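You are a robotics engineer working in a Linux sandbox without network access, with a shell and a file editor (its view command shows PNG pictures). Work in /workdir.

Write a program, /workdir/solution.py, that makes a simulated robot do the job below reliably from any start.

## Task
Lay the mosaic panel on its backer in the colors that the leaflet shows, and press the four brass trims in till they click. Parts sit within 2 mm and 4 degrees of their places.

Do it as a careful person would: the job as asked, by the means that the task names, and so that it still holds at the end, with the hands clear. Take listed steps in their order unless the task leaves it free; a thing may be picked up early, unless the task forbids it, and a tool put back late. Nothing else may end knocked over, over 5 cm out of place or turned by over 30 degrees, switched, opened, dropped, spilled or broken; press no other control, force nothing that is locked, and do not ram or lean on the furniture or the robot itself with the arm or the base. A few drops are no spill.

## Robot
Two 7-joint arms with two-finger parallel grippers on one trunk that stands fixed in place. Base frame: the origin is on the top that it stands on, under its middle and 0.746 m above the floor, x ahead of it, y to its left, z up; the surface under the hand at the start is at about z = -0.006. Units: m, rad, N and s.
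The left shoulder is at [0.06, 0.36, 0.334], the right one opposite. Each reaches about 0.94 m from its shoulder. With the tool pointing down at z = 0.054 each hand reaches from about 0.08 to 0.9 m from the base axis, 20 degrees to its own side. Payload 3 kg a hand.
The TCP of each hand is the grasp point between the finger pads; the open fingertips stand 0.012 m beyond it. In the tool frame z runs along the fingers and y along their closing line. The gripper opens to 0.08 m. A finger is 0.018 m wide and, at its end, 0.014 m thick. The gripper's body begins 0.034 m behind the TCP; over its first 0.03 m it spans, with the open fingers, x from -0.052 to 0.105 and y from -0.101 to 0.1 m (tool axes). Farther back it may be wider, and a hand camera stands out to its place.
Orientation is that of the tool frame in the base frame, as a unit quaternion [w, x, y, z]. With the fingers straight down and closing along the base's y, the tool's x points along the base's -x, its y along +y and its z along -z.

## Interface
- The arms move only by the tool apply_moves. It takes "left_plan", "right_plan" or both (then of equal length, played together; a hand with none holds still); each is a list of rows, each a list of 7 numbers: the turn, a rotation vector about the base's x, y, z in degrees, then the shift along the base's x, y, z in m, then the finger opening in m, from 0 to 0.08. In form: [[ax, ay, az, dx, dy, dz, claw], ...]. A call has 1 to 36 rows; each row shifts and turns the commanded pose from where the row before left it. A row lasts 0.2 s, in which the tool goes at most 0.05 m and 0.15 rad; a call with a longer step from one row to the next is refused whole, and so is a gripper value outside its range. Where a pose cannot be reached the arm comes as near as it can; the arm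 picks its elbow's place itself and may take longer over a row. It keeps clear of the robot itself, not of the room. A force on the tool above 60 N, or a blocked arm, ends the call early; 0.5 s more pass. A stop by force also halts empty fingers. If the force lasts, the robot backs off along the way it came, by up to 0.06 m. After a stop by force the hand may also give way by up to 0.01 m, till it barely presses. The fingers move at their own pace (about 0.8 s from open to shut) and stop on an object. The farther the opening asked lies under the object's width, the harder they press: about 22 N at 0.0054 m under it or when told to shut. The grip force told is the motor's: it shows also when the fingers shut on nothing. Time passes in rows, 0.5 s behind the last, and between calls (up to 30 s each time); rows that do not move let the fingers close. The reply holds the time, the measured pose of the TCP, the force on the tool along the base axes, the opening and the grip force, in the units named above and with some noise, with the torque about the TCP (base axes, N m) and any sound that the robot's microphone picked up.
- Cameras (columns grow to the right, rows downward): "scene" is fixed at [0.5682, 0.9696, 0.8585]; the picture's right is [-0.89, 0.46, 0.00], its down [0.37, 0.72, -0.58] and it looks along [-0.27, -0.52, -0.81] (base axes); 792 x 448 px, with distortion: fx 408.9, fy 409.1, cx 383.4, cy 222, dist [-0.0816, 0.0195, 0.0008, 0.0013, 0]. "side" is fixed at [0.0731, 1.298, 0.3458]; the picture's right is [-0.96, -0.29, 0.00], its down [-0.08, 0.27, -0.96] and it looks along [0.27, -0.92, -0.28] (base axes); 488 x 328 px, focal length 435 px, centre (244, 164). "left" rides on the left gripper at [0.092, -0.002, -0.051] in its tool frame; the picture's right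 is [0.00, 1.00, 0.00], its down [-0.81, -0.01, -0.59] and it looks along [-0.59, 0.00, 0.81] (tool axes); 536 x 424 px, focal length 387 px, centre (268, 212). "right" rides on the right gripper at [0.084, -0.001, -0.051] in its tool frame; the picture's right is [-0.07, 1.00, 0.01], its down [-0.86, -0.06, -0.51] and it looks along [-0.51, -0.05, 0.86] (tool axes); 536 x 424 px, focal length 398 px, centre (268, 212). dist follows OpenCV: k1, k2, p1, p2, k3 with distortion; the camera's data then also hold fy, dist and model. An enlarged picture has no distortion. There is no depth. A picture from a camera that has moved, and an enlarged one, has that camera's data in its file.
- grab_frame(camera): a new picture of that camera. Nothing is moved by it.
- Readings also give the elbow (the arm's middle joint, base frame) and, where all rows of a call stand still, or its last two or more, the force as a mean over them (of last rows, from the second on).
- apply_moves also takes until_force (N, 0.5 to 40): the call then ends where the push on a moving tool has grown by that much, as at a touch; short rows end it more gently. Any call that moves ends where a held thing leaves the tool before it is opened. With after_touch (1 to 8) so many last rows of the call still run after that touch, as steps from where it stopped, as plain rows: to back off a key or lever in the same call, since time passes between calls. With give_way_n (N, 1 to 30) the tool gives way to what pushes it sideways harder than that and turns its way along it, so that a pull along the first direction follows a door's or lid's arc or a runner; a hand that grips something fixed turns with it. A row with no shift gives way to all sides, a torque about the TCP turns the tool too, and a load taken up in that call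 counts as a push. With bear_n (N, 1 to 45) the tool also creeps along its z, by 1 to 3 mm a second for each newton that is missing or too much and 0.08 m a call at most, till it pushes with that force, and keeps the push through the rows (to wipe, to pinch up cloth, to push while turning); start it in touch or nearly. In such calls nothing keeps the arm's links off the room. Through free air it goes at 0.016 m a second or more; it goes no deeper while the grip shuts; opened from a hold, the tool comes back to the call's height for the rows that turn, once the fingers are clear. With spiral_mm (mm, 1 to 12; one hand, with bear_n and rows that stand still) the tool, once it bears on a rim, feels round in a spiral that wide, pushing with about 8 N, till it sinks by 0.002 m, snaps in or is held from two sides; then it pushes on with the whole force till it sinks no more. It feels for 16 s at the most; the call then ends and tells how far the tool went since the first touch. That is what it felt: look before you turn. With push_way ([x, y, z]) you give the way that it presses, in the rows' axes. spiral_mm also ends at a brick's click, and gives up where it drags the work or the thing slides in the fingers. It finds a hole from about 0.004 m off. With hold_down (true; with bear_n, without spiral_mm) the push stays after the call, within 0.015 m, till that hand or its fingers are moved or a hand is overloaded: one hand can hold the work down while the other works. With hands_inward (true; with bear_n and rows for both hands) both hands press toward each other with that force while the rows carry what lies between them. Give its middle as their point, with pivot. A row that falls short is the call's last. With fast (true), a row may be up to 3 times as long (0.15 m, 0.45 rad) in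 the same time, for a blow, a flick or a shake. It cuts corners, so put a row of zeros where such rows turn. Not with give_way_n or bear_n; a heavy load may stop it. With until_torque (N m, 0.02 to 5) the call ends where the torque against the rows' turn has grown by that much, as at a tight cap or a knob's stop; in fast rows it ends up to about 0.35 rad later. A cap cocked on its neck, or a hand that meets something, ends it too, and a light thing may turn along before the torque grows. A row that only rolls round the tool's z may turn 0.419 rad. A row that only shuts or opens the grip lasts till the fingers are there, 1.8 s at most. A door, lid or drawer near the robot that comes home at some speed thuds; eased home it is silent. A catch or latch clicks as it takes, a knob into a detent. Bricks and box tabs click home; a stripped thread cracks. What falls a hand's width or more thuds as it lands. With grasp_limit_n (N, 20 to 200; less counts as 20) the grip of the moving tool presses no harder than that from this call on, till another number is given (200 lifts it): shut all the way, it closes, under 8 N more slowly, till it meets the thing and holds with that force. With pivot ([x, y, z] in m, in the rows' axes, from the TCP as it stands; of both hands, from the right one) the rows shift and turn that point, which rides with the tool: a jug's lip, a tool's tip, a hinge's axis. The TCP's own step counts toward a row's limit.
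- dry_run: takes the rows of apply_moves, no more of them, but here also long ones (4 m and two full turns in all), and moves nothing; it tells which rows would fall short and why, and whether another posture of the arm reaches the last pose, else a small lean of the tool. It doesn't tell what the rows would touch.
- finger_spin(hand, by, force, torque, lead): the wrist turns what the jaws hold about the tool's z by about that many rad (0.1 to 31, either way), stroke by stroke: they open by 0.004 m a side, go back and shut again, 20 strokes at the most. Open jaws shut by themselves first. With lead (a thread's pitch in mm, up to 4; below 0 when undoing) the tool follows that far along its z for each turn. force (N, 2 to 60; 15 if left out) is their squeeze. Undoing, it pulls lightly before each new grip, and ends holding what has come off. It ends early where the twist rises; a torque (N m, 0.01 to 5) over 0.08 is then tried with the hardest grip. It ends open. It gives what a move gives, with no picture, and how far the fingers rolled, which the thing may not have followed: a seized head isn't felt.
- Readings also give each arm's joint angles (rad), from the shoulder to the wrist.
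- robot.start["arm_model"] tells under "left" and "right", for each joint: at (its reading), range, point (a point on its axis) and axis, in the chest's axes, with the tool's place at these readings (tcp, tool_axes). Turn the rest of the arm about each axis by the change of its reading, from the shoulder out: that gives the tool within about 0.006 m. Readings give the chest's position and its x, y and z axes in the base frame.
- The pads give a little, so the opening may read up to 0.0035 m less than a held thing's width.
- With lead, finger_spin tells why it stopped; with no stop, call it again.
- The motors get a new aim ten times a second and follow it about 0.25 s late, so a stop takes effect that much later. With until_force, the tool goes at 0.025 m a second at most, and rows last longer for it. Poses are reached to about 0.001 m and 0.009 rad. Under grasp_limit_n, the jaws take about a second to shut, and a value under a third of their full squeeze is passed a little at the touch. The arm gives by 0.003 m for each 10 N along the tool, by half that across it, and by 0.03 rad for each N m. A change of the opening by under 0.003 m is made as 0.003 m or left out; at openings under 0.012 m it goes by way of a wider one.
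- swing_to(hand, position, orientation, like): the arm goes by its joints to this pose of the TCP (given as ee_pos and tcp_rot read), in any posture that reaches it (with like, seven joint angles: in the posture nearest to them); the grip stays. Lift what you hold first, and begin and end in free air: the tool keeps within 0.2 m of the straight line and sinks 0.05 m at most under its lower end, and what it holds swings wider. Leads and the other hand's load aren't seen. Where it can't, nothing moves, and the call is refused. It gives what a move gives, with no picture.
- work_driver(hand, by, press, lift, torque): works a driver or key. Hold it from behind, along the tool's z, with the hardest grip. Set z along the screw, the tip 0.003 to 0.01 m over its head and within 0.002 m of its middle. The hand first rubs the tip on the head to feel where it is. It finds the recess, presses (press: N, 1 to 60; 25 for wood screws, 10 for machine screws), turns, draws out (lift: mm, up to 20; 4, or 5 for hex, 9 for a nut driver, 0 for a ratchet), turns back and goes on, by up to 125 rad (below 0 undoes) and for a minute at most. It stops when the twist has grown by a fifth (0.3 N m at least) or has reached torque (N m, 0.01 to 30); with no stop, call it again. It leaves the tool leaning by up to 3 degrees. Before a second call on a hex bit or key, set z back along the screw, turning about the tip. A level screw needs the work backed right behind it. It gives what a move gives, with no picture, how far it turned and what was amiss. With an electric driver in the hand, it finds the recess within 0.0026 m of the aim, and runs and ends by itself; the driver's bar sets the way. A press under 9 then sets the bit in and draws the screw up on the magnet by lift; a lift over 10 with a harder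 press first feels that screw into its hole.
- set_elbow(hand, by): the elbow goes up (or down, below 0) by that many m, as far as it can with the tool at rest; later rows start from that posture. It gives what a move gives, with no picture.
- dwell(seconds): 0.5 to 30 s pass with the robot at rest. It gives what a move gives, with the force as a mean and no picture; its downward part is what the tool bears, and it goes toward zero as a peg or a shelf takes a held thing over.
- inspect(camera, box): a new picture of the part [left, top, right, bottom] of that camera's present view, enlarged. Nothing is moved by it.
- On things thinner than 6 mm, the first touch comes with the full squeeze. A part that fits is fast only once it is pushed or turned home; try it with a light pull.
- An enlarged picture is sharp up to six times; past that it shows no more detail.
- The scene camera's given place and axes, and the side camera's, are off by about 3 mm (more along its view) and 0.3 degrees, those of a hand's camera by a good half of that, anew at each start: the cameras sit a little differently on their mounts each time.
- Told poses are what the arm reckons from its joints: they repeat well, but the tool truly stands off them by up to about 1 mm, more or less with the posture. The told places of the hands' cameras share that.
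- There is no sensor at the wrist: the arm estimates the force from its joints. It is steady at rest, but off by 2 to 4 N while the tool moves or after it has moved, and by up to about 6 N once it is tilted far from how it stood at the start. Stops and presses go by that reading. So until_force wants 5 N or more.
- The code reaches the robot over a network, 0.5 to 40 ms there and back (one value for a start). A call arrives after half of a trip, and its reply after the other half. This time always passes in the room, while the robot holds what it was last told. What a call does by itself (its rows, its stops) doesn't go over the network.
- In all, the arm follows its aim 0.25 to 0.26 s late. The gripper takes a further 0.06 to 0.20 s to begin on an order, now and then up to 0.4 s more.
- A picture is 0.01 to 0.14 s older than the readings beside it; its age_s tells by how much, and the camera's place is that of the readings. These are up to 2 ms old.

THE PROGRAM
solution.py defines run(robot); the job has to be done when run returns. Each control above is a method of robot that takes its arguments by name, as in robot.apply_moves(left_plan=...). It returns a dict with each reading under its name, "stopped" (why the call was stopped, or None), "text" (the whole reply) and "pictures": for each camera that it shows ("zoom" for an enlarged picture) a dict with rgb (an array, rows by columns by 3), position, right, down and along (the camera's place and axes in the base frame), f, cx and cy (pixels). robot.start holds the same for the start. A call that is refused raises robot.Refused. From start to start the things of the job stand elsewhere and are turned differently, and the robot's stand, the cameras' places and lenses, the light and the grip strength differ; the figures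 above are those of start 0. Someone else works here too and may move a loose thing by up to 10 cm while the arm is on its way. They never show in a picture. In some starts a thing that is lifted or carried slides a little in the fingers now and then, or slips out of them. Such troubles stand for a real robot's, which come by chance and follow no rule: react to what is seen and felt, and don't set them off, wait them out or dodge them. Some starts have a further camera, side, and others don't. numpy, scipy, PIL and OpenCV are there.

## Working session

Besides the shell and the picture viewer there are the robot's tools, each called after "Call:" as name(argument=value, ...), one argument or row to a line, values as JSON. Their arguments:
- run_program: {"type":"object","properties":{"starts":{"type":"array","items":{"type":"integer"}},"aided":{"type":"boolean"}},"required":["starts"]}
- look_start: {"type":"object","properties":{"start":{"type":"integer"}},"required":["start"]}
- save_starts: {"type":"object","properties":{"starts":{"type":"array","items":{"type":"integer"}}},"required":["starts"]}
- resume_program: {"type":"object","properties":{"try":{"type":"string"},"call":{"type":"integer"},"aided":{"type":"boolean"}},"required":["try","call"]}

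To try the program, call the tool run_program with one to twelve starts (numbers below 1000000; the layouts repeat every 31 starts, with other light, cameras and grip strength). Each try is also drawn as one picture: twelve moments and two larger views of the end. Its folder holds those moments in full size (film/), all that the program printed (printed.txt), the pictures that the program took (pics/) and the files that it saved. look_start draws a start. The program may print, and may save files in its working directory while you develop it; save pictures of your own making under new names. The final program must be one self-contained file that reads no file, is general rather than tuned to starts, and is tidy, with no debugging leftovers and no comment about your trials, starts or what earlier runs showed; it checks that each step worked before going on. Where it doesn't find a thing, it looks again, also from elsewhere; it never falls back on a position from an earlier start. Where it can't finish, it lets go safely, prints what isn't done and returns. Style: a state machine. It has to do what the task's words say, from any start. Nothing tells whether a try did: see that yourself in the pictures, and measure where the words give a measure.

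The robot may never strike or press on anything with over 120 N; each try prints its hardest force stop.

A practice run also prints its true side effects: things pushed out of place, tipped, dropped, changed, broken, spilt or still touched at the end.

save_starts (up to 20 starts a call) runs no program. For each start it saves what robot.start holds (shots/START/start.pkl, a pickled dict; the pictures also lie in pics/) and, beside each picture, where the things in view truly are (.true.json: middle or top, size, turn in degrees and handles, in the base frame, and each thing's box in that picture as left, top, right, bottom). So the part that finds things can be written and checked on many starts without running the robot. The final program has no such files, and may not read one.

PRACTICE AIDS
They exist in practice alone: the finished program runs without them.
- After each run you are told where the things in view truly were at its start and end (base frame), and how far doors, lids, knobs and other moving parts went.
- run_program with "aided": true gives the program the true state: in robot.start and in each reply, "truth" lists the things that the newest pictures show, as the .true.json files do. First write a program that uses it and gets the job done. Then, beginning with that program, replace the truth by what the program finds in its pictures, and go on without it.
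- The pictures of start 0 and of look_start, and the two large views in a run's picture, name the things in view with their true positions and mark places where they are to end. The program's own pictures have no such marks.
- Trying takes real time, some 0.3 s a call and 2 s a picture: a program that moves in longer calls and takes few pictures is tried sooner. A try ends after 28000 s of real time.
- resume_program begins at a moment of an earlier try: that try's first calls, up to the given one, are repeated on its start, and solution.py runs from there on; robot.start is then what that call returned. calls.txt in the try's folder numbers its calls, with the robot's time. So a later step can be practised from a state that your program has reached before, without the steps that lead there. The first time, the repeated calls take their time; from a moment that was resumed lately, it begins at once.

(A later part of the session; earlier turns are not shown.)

View /workdir/ov0.png

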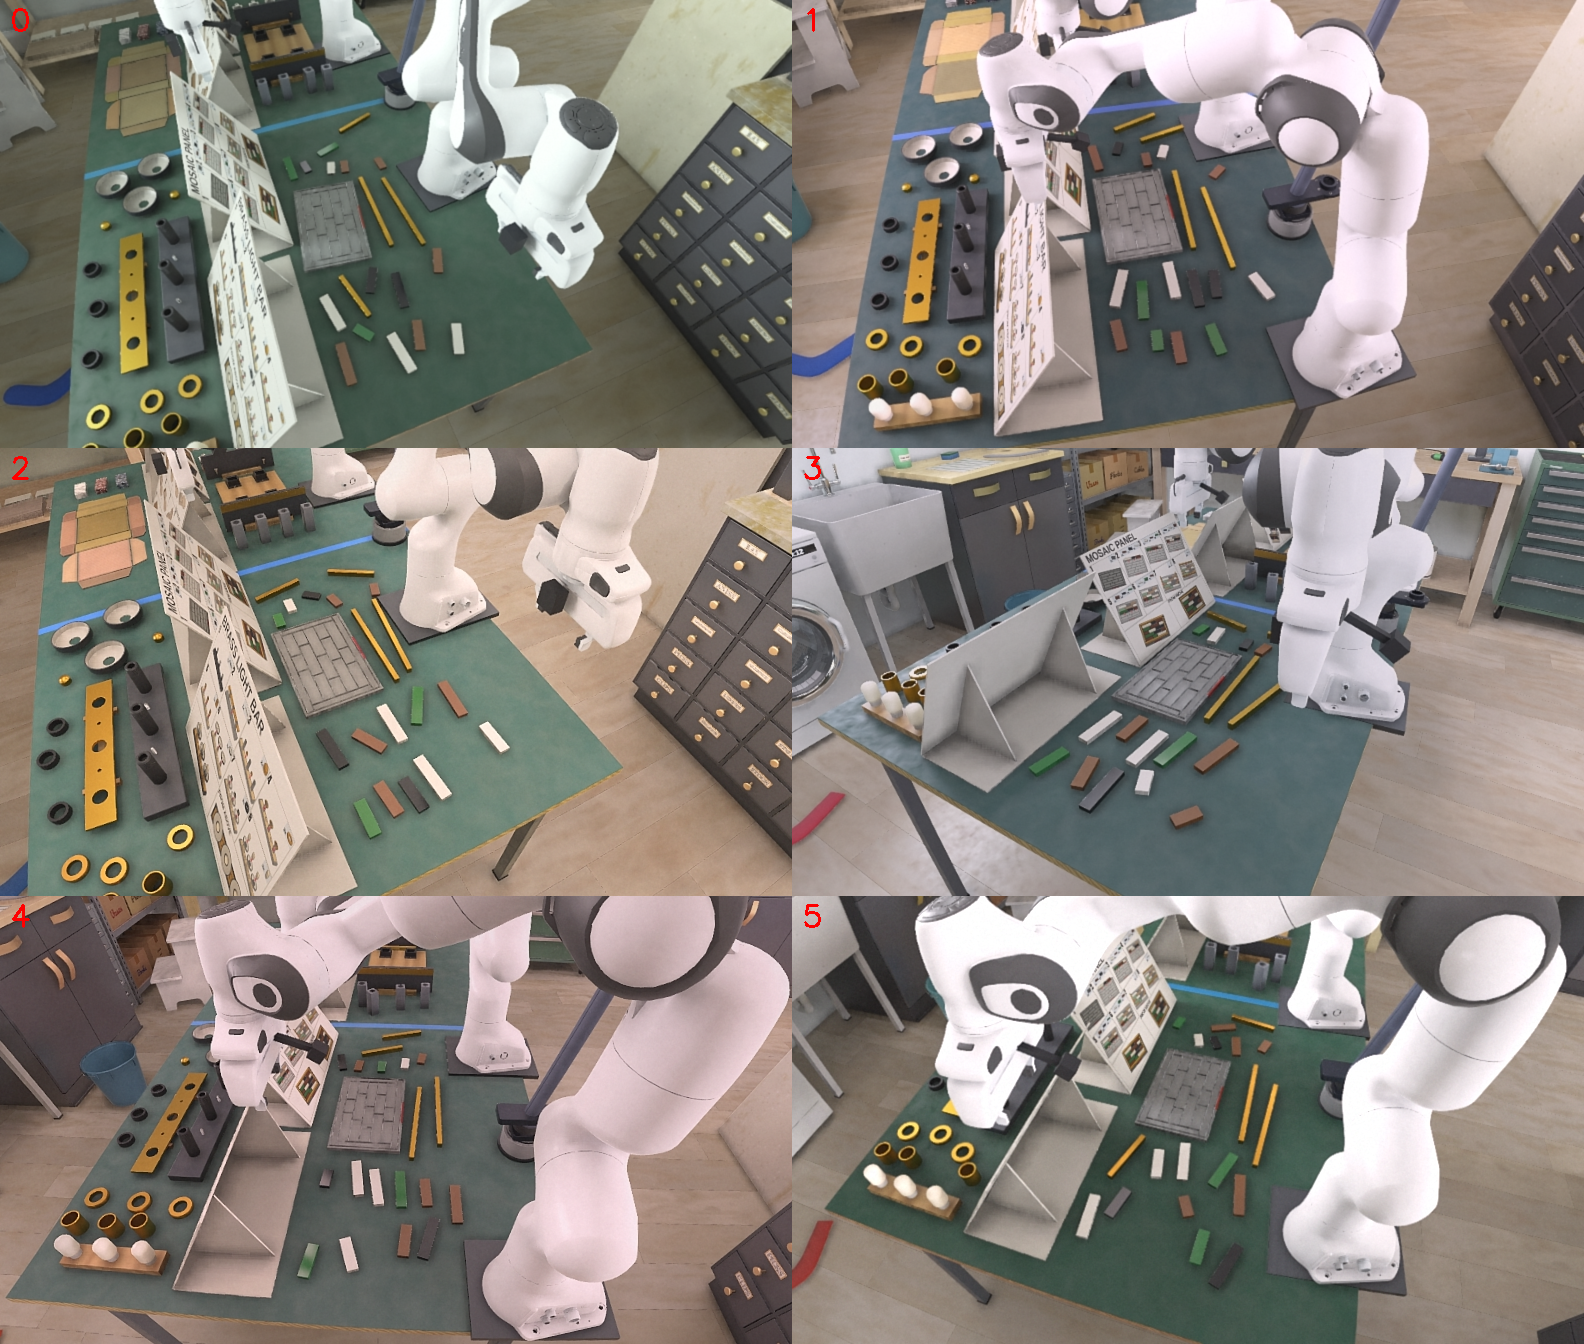

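View /workdir/ov1.png

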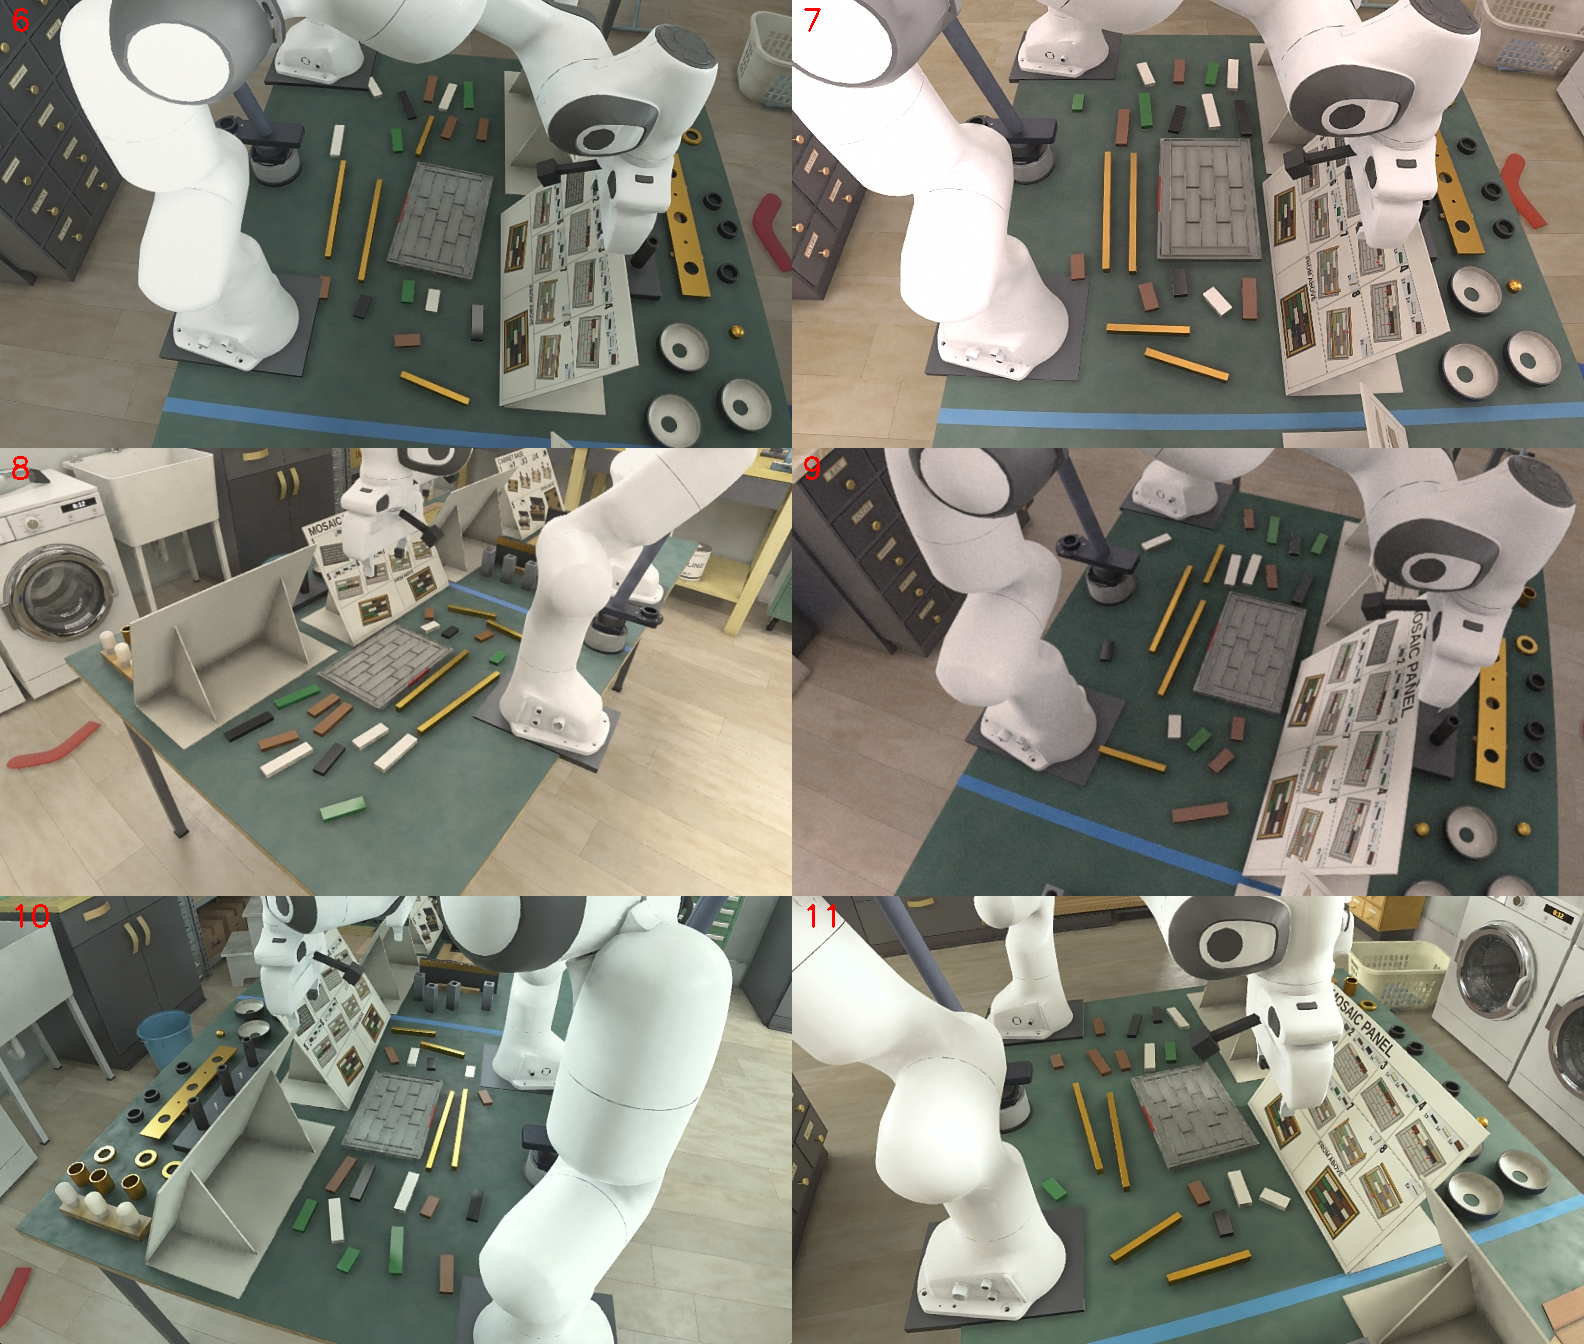

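View /workdir/ov2.png

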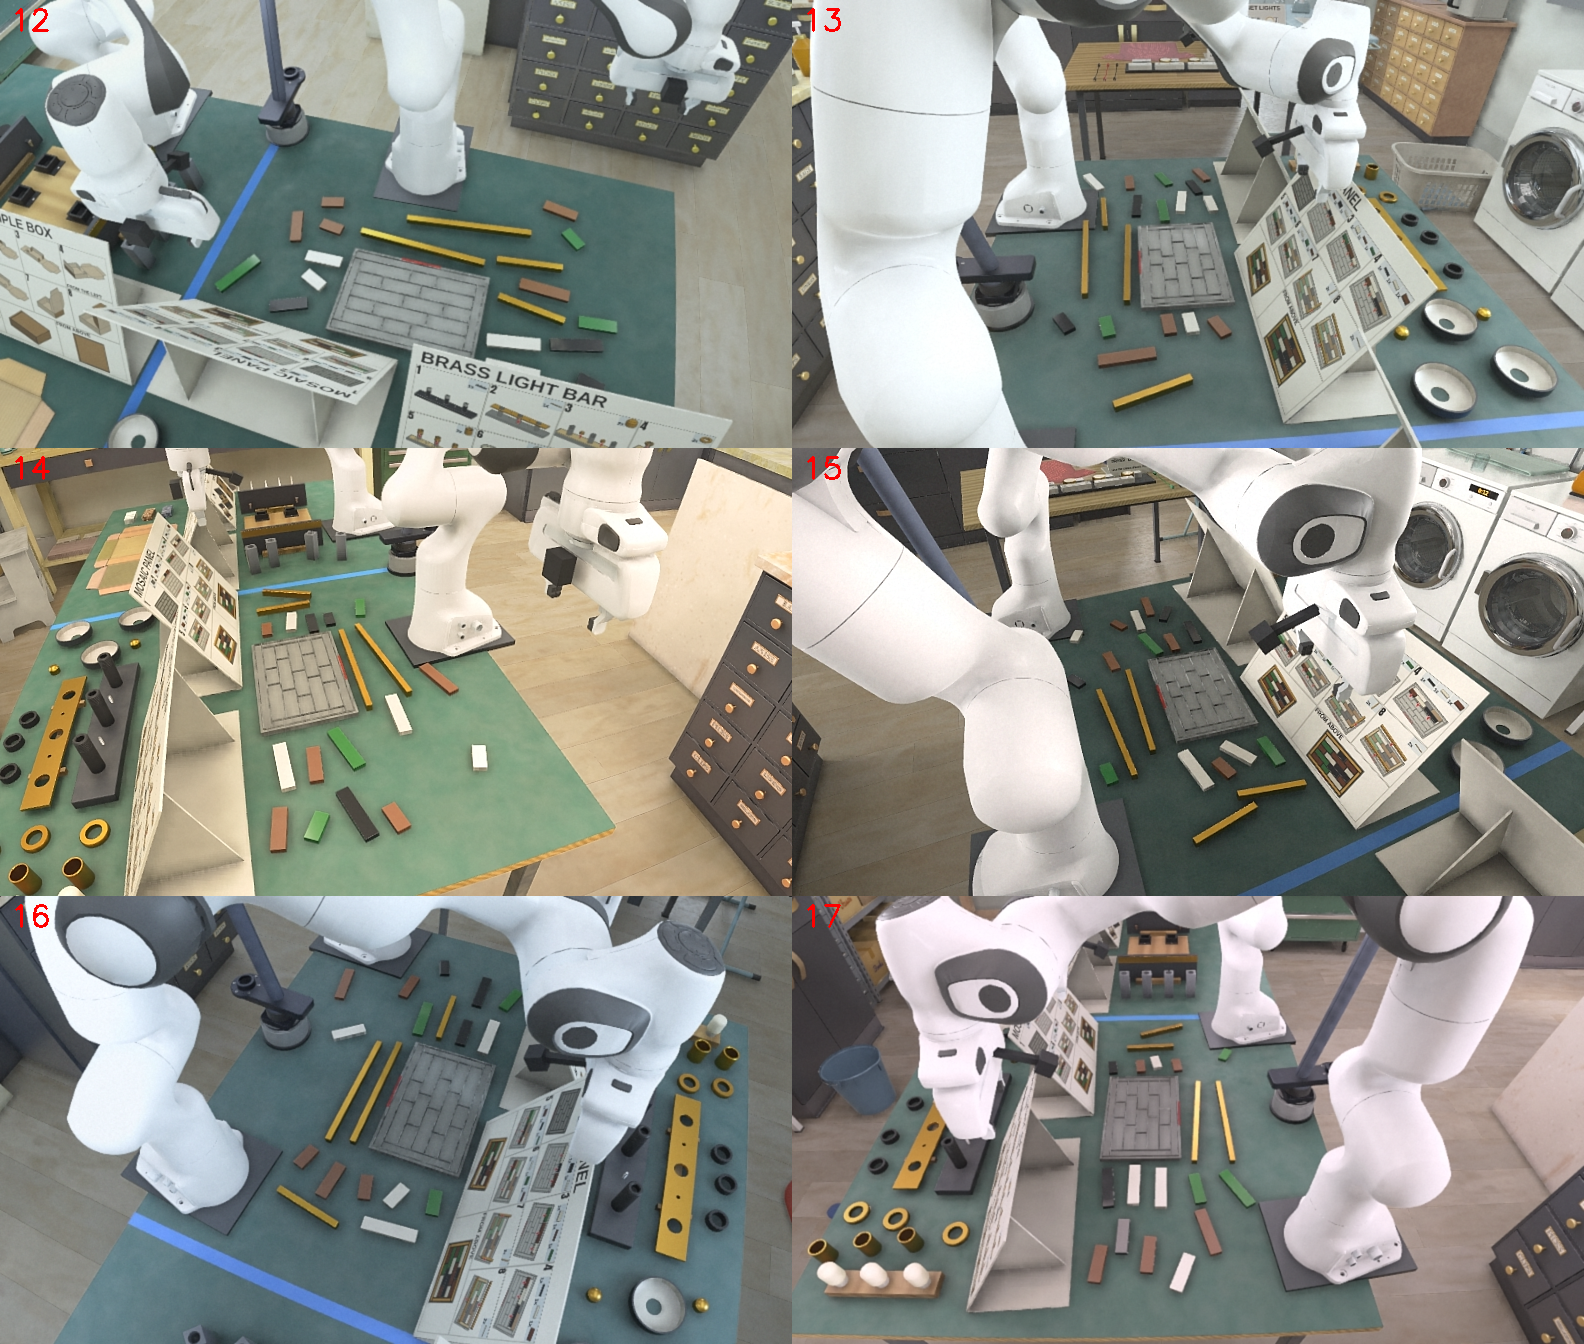

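```bash
cd /workdir; cat > lib0.py <<'E'
import numpy as np, cv2, pickle
from scipy.spatial.transform import Rotation as Rot
DOWN = np.array([[-1.,0,0],[0,1,0],[0,0,-1]])
def quat(q): return Rot.from_quat([q[1],q[2],q[3],q[0]]).as_matrix()
def rz(a): return Rot.from_euler('z',a,degrees=True).as_matrix()
def ry(a): return Rot.from_euler('y',a,degrees=True).as_matrix()
def rx(a): return Rot.from_euler('x',a,degrees=True).as_matrix()
class Bot:
    def __init__(s,robot):
        s.r=robot; s.last=robot.start
        s.p={h:np.array(s.last[h+'_ee_pos']) for h in ('left','right')}
        s.R={h:quat(s.last[h+'_tcp_rot']) for h in ('left','right')}
        s.g={h:s.last[h+'_gripper_width'] for h in ('left','right')}
        s.n=0
    def go(s,h,p=None,R=None,g=None,step=0.04,hold=0,**kw):
        p=s.p[h] if p is None else np.array(p,float); R=s.R[h] if R is None else R
        g=s.g[h] if g is None else g
        rv=Rot.from_matrix(R@s.R[h].T).as_rotvec(); d=p-s.p[h]
        n=max(1,int(np.ceil(max(np.linalg.norm(d)/step,np.linalg.norm(rv)/0.14))))
        rows=[[*np.degrees(rv/n),*(d/n),g]]*n+[[0,0,0,0,0,0,g]]*hold
        rows=[[float(x) for x in r] for r in rows]
        for i in range(0,len(rows),36):
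            s.last=s.r.apply_moves(**{h+'_plan':rows[i:i+36]},**kw)
            if s.last['stopped']: break
        s.p[h],s.R[h],s.g[h]=p,R,g
        if s.last['stopped']:
            print('STOP',s.last['stopped']); s.p[h]=np.array(s.last[h+'_ee_pos'])
        return s.last
    def save(s,name,pic):
        pickle.dump((pic,{k:v for k,v in s.last.items() if k!='pictures'}),open(name+'.pkl','wb'))
        cv2.imwrite(name+'.png',pic['rgb'][:,:,::-1])
    def grab(s,c,name):
        r=s.r.grab_frame(camera=c); p=r['pictures'][c]; s.save(name,p); return p
    def zoom(s,c,box,name):
        r=s.r.inspect(camera=c,box=[int(b) for b in box]); p=r['pictures']['zoom']; s.save(name,p); s.zr=r; return p
def proj(p,X):
    d=np.asarray(X)-p['position']
    z=d@p['along']
    return np.stack([p['cx']+p['f']*(d@p['right'])/z,p['cy']+p['f']*(d@p['down'])/z],-1)
E
cat > ex1.py <<'E'
def run(robot):
    b=Bot(robot)
    print(robot.start.get('truth'))
    b.go('left',[0.45,0.35,0.36])
    b.go('right',[0.549,-0.297,0.36])
    r=b.go('right',[0.36,-0.28,0.33]); print(r['text']); print(r.keys(), list(r['pictures']))
    r=b.go('right',[0.36,-0.28,0.26],ry(-25)@DOWN); print(r['text'])
    b.grab('right','leaf')
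    for i,(x,y) in enumerate([(0,0),(268,0),(0,212),(268,212)]):
        p=b.zoom('right',[x,y,x+268,y+212],f'leaf{i}')
    print(b.zr['text'], {k:(v if k!='rgb' else v.shape) for k,v in p.items()})
    p=b.zoom('right',[0,0,536,424],f'leafall')
    print(b.zr['text'], {k:(v if k!='rgb' else v.shape) for k,v in p.items()})
    r=b.go('right',[0.31,-0.079,0.16],DOWN); print(r['text'])
    p=b.grab('right','back')
    b.zoom('right',[0,0,536,424],f'backall')
    for i,(dx,dy) in enumerate([(-.07,-.12),(.07,.12),(0,0),(.07,0)]):
        u,v=proj(p,[0.37+dx,-0.079+dy,0.01])
        p2=b.zoom('right',[max(0,u-60),v-48,min(536,u+60),v+48],f'back{i}')
        print(b.zr['text'], {k:(v if k!='rgb' else v.shape) for k,v in p2.items()})
    print(b.zr.get('truth'))
    r=b.go('right',[0.2,-0.079,0.06],DOWN); print(r['text'])
    b.zoom('right',[0,0,536,424],f'trim')
    print(b.zr.get('truth'))
E
cat lib0.py ex1.py > solution.py
```

```text
(no output)
```

Call:
run_program(
  starts=[7],
  aided=true,
)

```text
start 7: the program ran to its end; ended at 10 s after 19 calls; force stops 0; side effects: none; picture: runs/004_start7/film.png
truly, at the start (base frame, m): ribbed backer middle [0.37, -0.079, 0.006], turned -89.0 degrees; long white tile middle [0.381, 0.155, 0.002], turned -81.0 degrees; short black tile middle [0.319, -0.271, 0.002], turned -83.0 degrees; medium brown tile middle [0.441, -0.3, 0.002], turned -92.0 degrees; medium green tile middle [0.387, 0.279, 0.002], turned 80.0 degrees; long brown tile middle [0.189, 0.102, 0.002], turned -89.0 degrees; short white tile middle [0.385, -0.306, 0.002], turned -51.0 degrees; short brown tile middle [0.266, -0.3, 0.002], turned -73.0 degrees; medium white tile middle [0.229, 0.275, 0.002], turned -71.0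 degrees; long black tile middle [0.453, 0.137, 0.002], turned -85.0 degrees; long green tile middle [0.235, 0.155, 0.002], turned -83.0 degrees; medium black tile middle [0.307, 0.128, 0.002], turned 78.0 degrees; short brown tile middle [0.135, -0.244, 0.002], turned -82.0 degrees; medium brown tile middle [0.309, 0.286, 0.002], turned -92.0 degrees; short green tile middle [0.081, 0.177, 0.002], turned -88.0 degrees; long white tile middle [0.436, 0.279, 0.002], turned -94.0 degrees
truly, at the end (base frame, m): ribbed backer middle [0.37, -0.079, 0.006], turned -89.0 degrees; long white tile middle [0.381, 0.155, 0.002], turned -81.0 degrees; short black tile middle [0.319, -0.271, 0.002], turned -83.0 degrees; medium brown tile middle [0.441, -0.3, 0.002], turned -92.0 degrees; medium green tile middle [0.387, 0.279, 0.002], turned 80.0 degrees; long brown tile middle [0.189, 0.102, 0.002], turned -89.0 degrees; short white tile middle [0.385, -0.306, 0.002], turned -51.0 degrees; short brown tile middle [0.266, -0.3, 0.002], turned -73.0 degrees; medium white tile middle [0.229, 0.275, 0.002], turned -71.0 degrees; long black tile middle [0.453, 0.137, 0.002], turned -85.0 degrees; long green tile middle [0.235, 0.155, 0.002], turned -83.0 degrees; medium black tile middle [0.307, 0.128, 0.002], turned 78.0 degrees; short brown tile middle [0.135, -0.244, 0.002], turned -82.0 degrees; medium brown tile middle [0.309, 0.286, 0.002], turned -92.0 degrees; long white tile middle [0.436, 0.279, 0.002], turned -94.0 degrees; short brass trim middle [0.268, -0.362, 0.006], turned -91.0 degrees
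chest position: [-0.0002, -0.0, 0.3341]
chest axes: [[1.0, 0.0, 0.0], [0.0, 1.0, 0.0], [0.0, 0.0, 1.0]]
[{'name': 'ribbed backer', 'centre': [0.37, -0.079, 0.006], 'size': [0.292, 0.19, 0.017], 'yaw': -89.0, 'tilt': 0, 'foot_top_z': [-0.003, 0.014]}, {'name': 'long white tile', 'centre': [0.381, 0.155, 0.002], 'size': [0.104, 0.024, 0.011], 'yaw': -81.0, 'tilt': 0, 'foot_top_z': [-0.003, 0.008]}, {'name': 'short black tile', 'centre': [0.319, -0.271, 0.002], 'size': [0.051, 0.024, 0.011], 'yaw': -83.0, 'tilt': 0, 'foot_top_z': [-0.003, 0.008]}, {'name': 'medium brown tile', 'centre': [0.441, -0.3, 0.002], 'size': [0.078, 0.024, 0.011], 'yaw': -92.0, 'tilt': 0, 'foot_top_z': [-0.003, 0.008]}, {'name': 'medium green tile', 'centre': [0.387, 0.279, 0.002], 'size': [0.078, 0.024, 0.011], 'yaw': 80.0, 'tilt': 0, 'foot_top_z': [-0.003, 0.008]}, {'name': 'long brown tile', 'centre': [0.189, 0.102, 0.002], 'size': [0.104, 0.024, 0.011], 'yaw': -89.0, 'tilt': 0, 'foot_top_z': [-0.003, 0.008]}, {'name': 'short white tile', 'centre': [0.385, -0.306, 0.002], 'size': [0.051, 0.024, 0.011], 'yaw': -51.0, 'tilt': 0, 'foot_top_z': [-0.003, 0.008]}, {'name': 'short brown tile', 'centre': [0.266, -0.3, 0.002], 'size': [0.051, 0.024, 0.011], 'yaw': -73.0, 'tilt': 0, 'foot_top_z': [-0.003, 0.008]}, {'name': 'medium white tile', 'centre': [0.229, 0.275, 0.002], 'size': [0.078, 0.024, 0.011], 'yaw': -71.0, 'tilt': 0, 'foot_top_z': [-0.003, 0.008]}, {'name': 'long black tile', 'centre': [0.453, 0.137, 0.002], 'size': [0.104, 0.024, 0.011], 'yaw': -85.0, 'tilt': 0, 'foot_top_z': [-0.003, 0.008]}, {'name': 'long green tile', 'centre': [0.235, 0.155, 0.002], 'size': [0.104, 0.024, 0.011], 'yaw': -83.0, 'tilt': 0, 'foot_top_z': [-0.003, 0.008]}, {'name': 'medium black tile', 'centre': [0.307, 0.128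, 0.002], 'size': [0.078, 0.024, 0.011], 'yaw': 78.0, 'tilt': 0, 'foot_top_z': [-0.003, 0.008]}, {'name': 'short brown tile', 'centre': [0.135, -0.244, 0.002], 'size': [0.051, 0.024, 0.011], 'yaw': -82.0, 'tilt': 0, 'foot_top_z': [-0.003, 0.008]}, {'name': 'medium brown tile', 'centre': [0.309, 0.286, 0.002], 'size': [0.078, 0.024, 0.011], 'yaw': -92.0, 'tilt': 0, 'foot_top_z': [-0.003, 0.008]}, {'name': 'short green tile', 'centre': [0.081, 0.177, 0.002], 'size': [0.051, 0.024, 0.011], 'yaw': -88.0, 'tilt': 0, 'foot_top_z': [-0.003, 0.008]}, {'name': 'long white tile', 'centre': [0.436, 0.279, 0.002], 'size': [0.104, 0.024, 0.011], 'yaw': -94.0, 'tilt': 0, 'foot_top_z': [-0.003, 0.008]}]
```

```bash
cd /workdir/runs/004_start7; ls . pics; cat calls.txt | cut -c1-200; cut -c1-900 printed.txt | grep -v -E "^(left|chest)" | tail -n +2 | head -90
```

```text
.:
back.pkl
back.png
back0.pkl
back0.png
back1.pkl
back1.png
back2.pkl
back2.png
back3.pkl
back3.png
backall.pkl
backall.png
calls.txt
film
film.png
leaf.pkl
leaf.png
leaf0.pkl
leaf0.png
leaf1.pkl
leaf1.png
leaf2.pkl
leaf2.png
leaf3.pkl
leaf3.png
leafall.pkl
leafall.png
pics
printed.txt
solution.py
trim.pkl
trim.png

pics:
000_left.json
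000_left.png
000_right.json
000_right.png
000_scene.json
000_scene.png
000_side.json
000_side.png
006_right.json
006_right.png
007_zoom.json
007_zoom.png
008_zoom.json
008_zoom.png
009_zoom.json
009_zoom.png
010_zoom.json
010_zoom.png
011_zoom.json
011_zoom.png
013_right.json
013_right.png
014_zoom.json
014_zoom.png
015_zoom.json
015_zoom.png
016_zoom.json
016_zoom.png
017_zoom.json
017_zoom.png
018_zoom.json
018_zoom.png
020_zoom.json
020_zoom.png
1 1.9 s apply_moves
2 2.8 s apply_moves
3 4.3 s apply_moves
4 6.9 s apply_moves
5 6.9 s grab_frame
6 6.9 s inspect
7 6.9 s inspect
8 7.0 s inspect
9 7.0 s inspect
10 7.0 s inspect
11 8.9 s apply_moves
12 8.9 s grab_frame
13 8.9 s inspect
14 9.0 s inspect
15 9.0 s inspect
16 9.0 s inspect
17 9.1 s inspect
18 10.4 s apply_moves
19 10.4 s inspect
time_s: 4.3
right_ee_pos: [0.3592, -0.2792, 0.3294]
right_tcp_rot: [0.002, 0.0, 1.0, 0.0]
right_ft_force: [0.6, -0.2, -0.3]
right_torque: [-0.15, 0.12, 0.08]
right_gripper_width: 0.0799
right_grasp_force: 0.1
right_joint angles: [0.155, -0.784, 0.101, 2.768, 0.077, 1.152, 0.197]
right_elbow: [-0.1039, -0.3768, 0.6162]
right joints allow a turn about the tool's z of: [2.443, -4.887]
dict_keys(['stopped', 'text', 'time_s', 'left_ee_pos', 'left_tcp_rot', 'left_ft_force', 'left_torque', 'left_gripper_width', 'left_grasp_force', 'left_joint angles', 'left_elbow', 'right_ee_pos', 'right_tcp_rot', 'right_ft_force', 'right_torque', 'right_gripper_width', 'right_grasp_force', 'right_joint angles', 'right_elbow', "right joints allow a turn about the tool's z of", 'chest position', 'chest axes', 'truth', 'pictures']) []
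time_s: 6.9
right_ee_pos: [0.3602, -0.2794, 0.265]
right_tcp_rot: [0.202, -0.001, 0.979, 0.0]
right_ft_force: [-0.4, -0.6, -0.2]
right_torque: [-0.2, -0.06, -0.06]
right_gripper_width: 0.0799
right_grasp_force: 0.1
right_joint angles: [-0.599, -1.62, 1.127, 3.033, 1.333, 1.309, -0.518]
right_elbow: [-0.1599, -0.12, 0.354]
right hand out of reach, approached as far as the arm can: row 4 (row 4: joint 4 at its end (1 is at the shoulder); short by 0.005 m and 0.035 rad)
right joints allow a turn about the tool's z of: [0.873, -3.142]
2.00 times; it has an f, cx and cy of its own {'position': array([ 0.2672, -0.2837,  0.2781]), 'right': array([-0.0712,  0.9973,  0.0209]), 'down': array([0.4879, 0.0166, 0.8727]), 'along': array([ 0.87  ,  0.0723, -0.4877]), 'f': 703.0, 'cx': 0.0, 'cy': 0.0, 'age_s': 0.036, 'rgb': (424, 536, 3)}
1.00 times; it has an f, cx and cy of its own {'position': array([ 0.2672, -0.2836,  0.2781]), 'right': array([-0.0712,  0.9973,  0.021 ]), 'down': array([0.488 , 0.0165, 0.8727]), 'along': array([ 0.87  ,  0.0723, -0.4878]), 'f': 351.5, 'cx': 268.0, 'cy': 212.0, 'age_s': 0.023, 'rgb': (424, 536, 3)}
time_s: 8.9
right_ee_pos: [0.31, -0.0784, 0.165]
right_tcp_rot: [-0.016, 0.002, 1.0, 0.0]
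right_ft_force: [-0.6, -1.0, 1.3]
right_torque: [-0.02, 0.0, -0.05]
right_gripper_width: 0.0799
right_grasp_force: 0.1
right_joint angles: [-0.517, -1.11, 1.452, 2.667, 1.246, 1.248, -0.009]
right_elbow: [-0.142, -0.1511, 0.4831]
right joints allow a turn about the tool's z of: [0.175, -4.189]
4.42 times; it has an f, cx and cy of its own {'position': array([ 0.2312, -0.0822,  0.2159]), 'right': array([-0.0517,  0.9975,  0.047 ]), 'down': array([0.8113, 0.0145, 0.5845]), 'along': array([ 0.5823,  0.0684, -0.81  ]), 'f': 1552.6, 'cx': 1183.7, 'cy': 728.8, 'age_s': 0.037, 'rgb': (424, 536, 3)}
4.42 times; it has an f, cx and cy of its own {'position': array([ 0.2312, -0.0823,  0.2159]), 'right': array([-0.0518,  0.9975,  0.0471]), 'down': array([0.8113, 0.0145, 0.5845]), 'along': array([ 0.5824,  0.0685, -0.81  ]), 'f': 1552.6, 'cx': -266.4, 'cy': -53.0, 'age_s': 0.023, 'rgb': (424, 536, 3)}
4.42 times; it has an f, cx and cy of its own {'position': array([ 0.2312, -0.0823,  0.2159]), 'right': array([-0.0518,  0.9975,  0.0472]), 'down': array([0.8112, 0.0144, 0.5846]), 'along': array([ 0.5825,  0.0687, -0.8099]), 'f': 1552.6, 'cx': 356.3, 'cy': 260.6, 'age_s': 0.03, 'rgb': (424, 536, 3)}
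4.42 times; it has an f, cx and cy of its own {'position': array([ 0.2312, -0.0823,  0.2159]), 'right': array([-0.0518,  0.9975,  0.0473]), 'down': array([0.8111, 0.0144, 0.5847]), 'along': array([ 0.5826,  0.0688, -0.8098]), 'f': 1552.6, 'cx': 365.2, 'cy': -48.6, 'age_s': 0.027, 'rgb': (424, 536, 3)}
[{'name': 'ribbed backer', 'centre': [0.37, -0.079, 0.006], 'size': [0.292, 0.19, 0.017], 'yaw': -89.0, 'tilt': 0, 'foot_top_z': [-0.003, 0.014]}, {'name': 'long white tile', 'centre': [0.381, 0.155, 0.002], 'size': [0.104, 0.024, 0.011], 'yaw': -81.0, 'tilt': 0, 'foot_top_z': [-0.003, 0.008]}, {'name': 'short black tile', 'centre': [0.319, -0.271, 0.002], 'size': [0.051, 0.024, 0.011], 'yaw': -83.0, 'tilt': 0, 'foot_top_z': [-0.003, 0.008]}, {'name': 'medium brown tile', 'centre': [0.441, -0.3, 0.002], 'size': [0.078, 0.024, 0.011], 'yaw': -92.0, 'tilt': 0, 'foot_top_z': [-0.003, 0.008]}, {'name': 'medium green tile', 'centre': [0.387, 0.279, 0.002], 'size': [0.078, 0.024, 0.011], 'yaw': 80.0, 'tilt': 0, 'foot_top_z': [-0.003, 0.008]}, {'name': 'long brown tile', 'centre': [0.189, 0.102, 0.002], 'size': [0.104, 0.024, 0.011], 'yaw': -89.0, 'tilt': 0, 'foot_top_z': [-0.003, 0.008]}, {'na
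time_s: 10.4
right_ee_pos: [0.2, -0.0791, 0.0649]
right_tcp_rot: [-0.014, 0.002, 1.0, 0.001]
right_ft_force: [1.0, -0.4, -0.8]
right_torque: [-0.01, 0.1, -0.05]
right_gripper_width: 0.0799
right_grasp_force: 0.1
right_joint angles: [-0.239, -1.066, 1.77, 2.822, 1.592, 1.059, 0.129]
right_elbow: [-0.197, -0.214, 0.4729]
right joints allow a turn about the tool's z of: [1.92, -3.142]
[{'name': 'ribbed backer', 'centre': [0.37, -0.079, 0.006], 'size': [0.292, 0.19, 0.017], 'yaw': -89.0, 'tilt': 0, 'foot_top_z': [-0.003, 0.014]}, {'name': 'long white tile', 'centre': [0.381, 0.155, 0.002], 'size': [0.104, 0.024, 0.011], 'yaw': -81.0, 'tilt': 0, 'foot_top_z': [-0.003, 0.008]}, {'name': 'short black tile', 'centre': [0.319, -0.271, 0.002], 'size': [0.051, 0.024, 0.011], 'yaw': -83.0, 'tilt': 0, 'foot_top_z': [-0.003, 0.008]}, {'name': 'medium brown tile', 'centre': [0.441, -0.3, 0.002], 'size': [0.078, 0.024, 0.011], 'yaw': -92.0, 'tilt': 0, 'foot_top_z': [-0.003, 0.008]}, {'name': 'medium green tile', 'centre': [0.387, 0.279, 0.002], 'size': [0.078, 0.024, 0.011], 'yaw': 80.0, 'tilt': 0, 'foot_top_z': [-0.003, 0.008]}, {'name': 'long brown tile', 'centre': [0.189, 0.102, 0.002], 'size': [0.104, 0.024, 0.011], 'yaw': -89.0, 'tilt': 0, 'foot_top_z': [-0.003, 0.008]}, {'na
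```

```bash
cd /workdir; cat > mont.py <<'E'
import sys,cv2,numpy as np
out,cols=sys.argv[1],int(sys.argv[2])
ims=[cv2.imread(f) for f in sys.argv[3:]]
h=max(i.shape[0] for i in ims); w=max(i.shape[1] for i in ims)
ims=[cv2.copyMakeBorder(i,0,h-i.shape[0],0,w-i.shape[1],0) for i in ims]
while len(ims)%cols: ims.append(ims[0]*0)
cv2.imwrite(out,np.vstack([np.hstack(ims[i:i+cols]) for i in range(0,len(ims),cols)]))
E
cd runs/004_start7; python3 ../../mont.py /workdir/m1.png 2 leaf0.png leaf1.png leaf2.png leaf3.png; python3 -c "
import cv2
i=cv2.imread('/workdir/m1.png');cv2.imwrite('/workdir/m1.png',i[::-1,::-1])";  python3 ../../mont.py /workdir/m2.png 3 backall.png back0.png back1.png back2.png back3.png trim.png
```

```text
(no output)
```

View /workdir/m1.png

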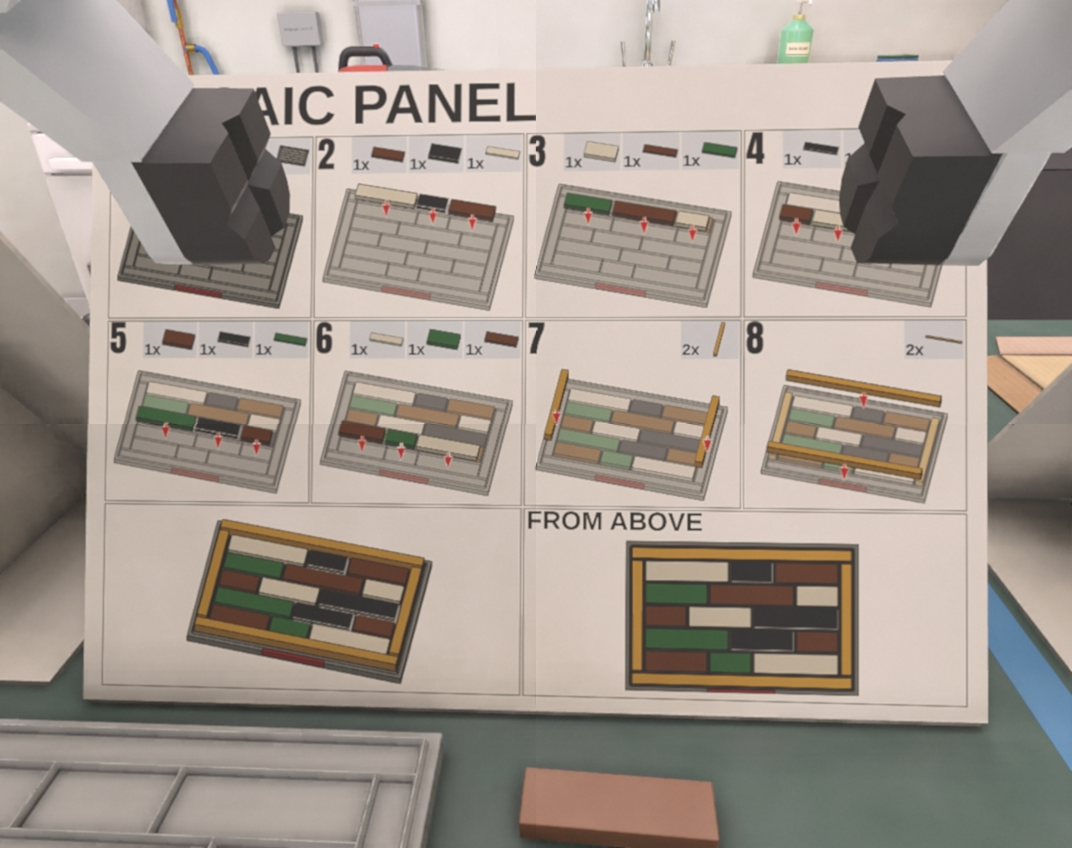

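View /workdir/m2.png

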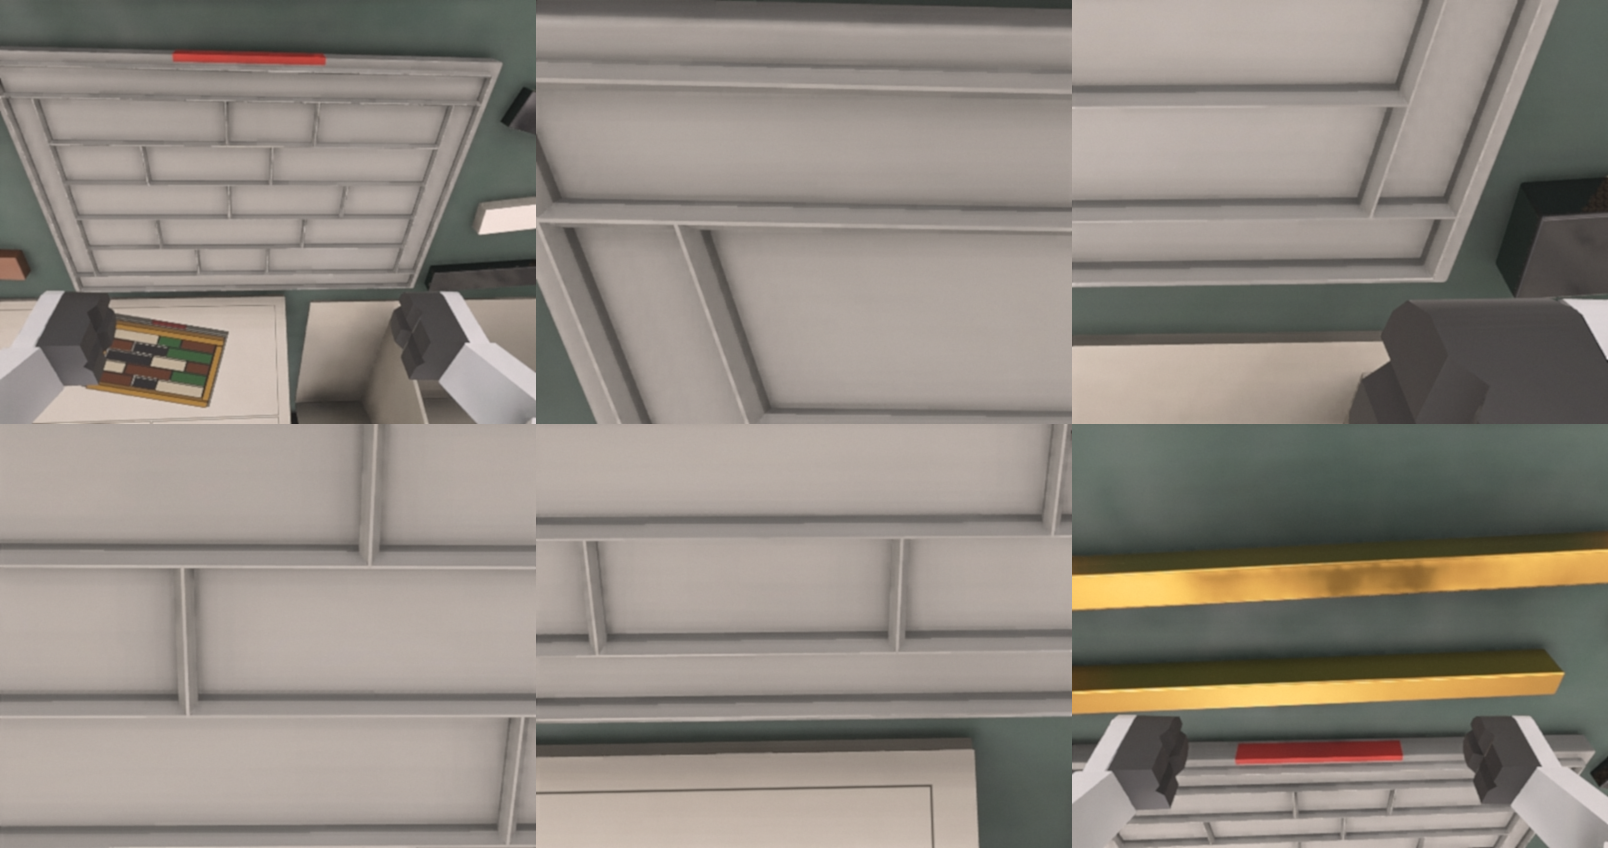

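```bash
cd /workdir; cat > ov2.py <<'E'
import pickle,json,glob,numpy as np,cv2,os
def project(p,X):
    d=X-p['position']; z=d@p['along']; x=d@p['right']/z; y=d@p['down']/z
    if 'dist' in p:
        k1,k2,p1,p2,k3=p['dist']; r=x*x+y*y; g=1+r*(k1+r*(k2+r*k3))
        x,y=x*g+2*p1*x*y+p2*(r+2*x*x),y*g+p1*(r+2*y*y)+2*p2*x*y
    return np.stack([p['cx']+p['f']*x,p['cy']+p.get('fy',p['f'])*y],-1)
ims=[]
for n in range(21):
    s=pickle.load(open(f'shots/{n}/start.pkl','rb'))
    T=max((json.load(open(f))['things'] for f in glob.glob(f'shots/{n}/pics/*.true.json')),key=len)
    print(n,' '.join(t['name'].split()[0][0]+t['name'].split()[1][:2] for t in T), s['pictures']['scene'].get('model'), s['pictures']['scene']['f'],s['pictures']['side']['position'], [k for k in s['pictures'] if 'dist' in s['pictures'][k]])
    b=T[0]; p=s['pictures']['scene']
    xs=np.arange(0.75,-0.1,-0.002); ys=b['centre'][1]+np.arange(0.55,-0.5,-0.002)
    X,Y=np.meshgrid(xs,ys,indexing='ij')
    uv=project(p,np.stack([X,Y,X*0+b['foot_top_z'][0]],-1)).astype(np.float32)-0.5
    im=cv2.remap(p['rgb'][:,:,::-1],uv[...,0],uv[...,1],cv2.INTER_CUBIC)
    cv2.putText(im,str(n),(10,30),0,1,(0,0,255),2)
    ims.append(im)
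while len(ims)%12: ims.append(ims[0]*0)
for k in range(0,len(ims),12):
    cv2.imwrite(f'ov{k//12}.png',np.vstack([np.hstack(ims[k+3*i:k+3*i+3]) for i in range(4)]))
E
python3 ov2.py
```

```text
0 rba lwh sbl mbr mgr lbr swh sbr mwh lbl lgr mbl sbr mbr sgr lwh radial 408.9 [0.0731 1.298  0.3458] ['scene']
1 rba lwh sbl mbr mgr lbr swh sbr mwh lbl lgr mbl sbr mbr sgr lwh radial 573.9 [-0.0413  0.0048  1.0671] ['scene']
2 rba lwh sbl mbr mgr lbr swh sbr mwh lbl lgr mbl sbr mbr sgr lwh radial 459.6 [-0.3819  1.2118  0.3406] ['scene']
3 rba lwh sbl mbr mgr lbr swh sbr mwh lbl lgr mbl sbr mbr sgr lwh radial 480.4 [0.3831 1.7631 0.523 ] ['scene']
4 rba lwh sbl mbr mgr lbr swh sbr mwh lbl lgr mbl sbr mbr sgr lwh radial 419.1 [-0.8016 -1.2126  0.7881] ['scene']
5 rba lwh sbl mbr mgr lbr swh sbr mwh lbl lgr mbl sbr mbr sgr lwh radial 446.0 [-0.9299  2.3143  1.2497] ['scene']
6 rba lwh sbl mbr mgr lbr swh sbr mwh lbl lgr mbl sbr mbr sgr lwh radial 526.4 [ 0.0424 -0.9912  0.3049] ['scene']
7 rba lwh sbl mbr mgr lbr swh sbr mwh lbl lgr mbl sbr mbr sgr lwh radial 526.6 [ 0.0137 -1.2705  0.4621] ['scene']
8 rba lwh sbl mbr mgr lbr swh sbr mwh lbl lgr mbl sbr mbr sgr lwh radial 472.9 [ 0.3398 -0.4314  0.5216] ['scene']
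9 rba lwh sbl mbr mgr lbr swh sbr mwh lbl lgr mbl sbr mbr sgr lwh radial 504.7 [ 0.1541 -0.9736  0.4171] ['scene']
10 rba lwh sbl mbr mgr lbr swh sbr mwh lbl lgr mbl sbr mbr sgr lwh radial 468.9 [-0.0119  0.1395  1.0496] ['scene']
11 rba lwh sbl mbr mgr lbr swh sbr mwh lbl lgr mbl sbr mbr sgr lwh radial 501.4 [0.3711 0.8474 0.4321] ['scene']
12 rba lwh sbl mbr mgr lbr swh sbr mwh lbl lgr mbl sbr mbr sgr lwh radial 517.8 [-0.073   1.2581  0.46  ] ['scene']
13 rba lwh sbl mbr mgr lbr swh sbr mwh lbl lgr mbl sbr mbr sgr lwh radial 457.9 [-0.0128  0.9435  0.5125] ['scene']
14 rba lwh sbl mbr mgr lbr swh sbr mwh lbl lgr mbl sbr mbr sgr lwh radial 469.7 [-0.2148  1.5352  0.5792] ['scene']
15 rba lwh sbl mbr mgr lbr swh sbr mwh lbl lgr mbl sbr mbr sgr lwh radial 440.4 [0.2864 0.8382 0.4565] ['scene']
16 rba lwh sbl mbr mgr lbr swh sbr mwh lbl lgr mbl sbr mbr sgr lwh radial 507.4 [ 0.0591 -0.9156  0.3169] ['scene']
17 rba lwh sbl mbr mgr lbr swh sbr mwh lbl lgr mbl sbr mbr sgr lwh radial 431.4 [ 0.1358 -0.8451  0.4142] ['scene']
18 rba lwh sbl mbr mgr lbr swh sbr mwh lbl lgr mbl sbr mbr sgr lwh radial 573.9 [-1.6321 -1.8278  1.1796] ['scene']
19 rba lwh sbl mbr mgr lbr swh sbr mwh lbl lgr mbl sbr mbr sgr lwh radial 467.9 [-1.026  -1.6693  0.8973] ['scene']
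20 rba lwh sbl mbr mgr lbr swh sbr mwh lbl lgr mbl sbr mbr sgr lwh radial 546.0 [ 0.1172 -0.9919  0.3526] ['scene']
```

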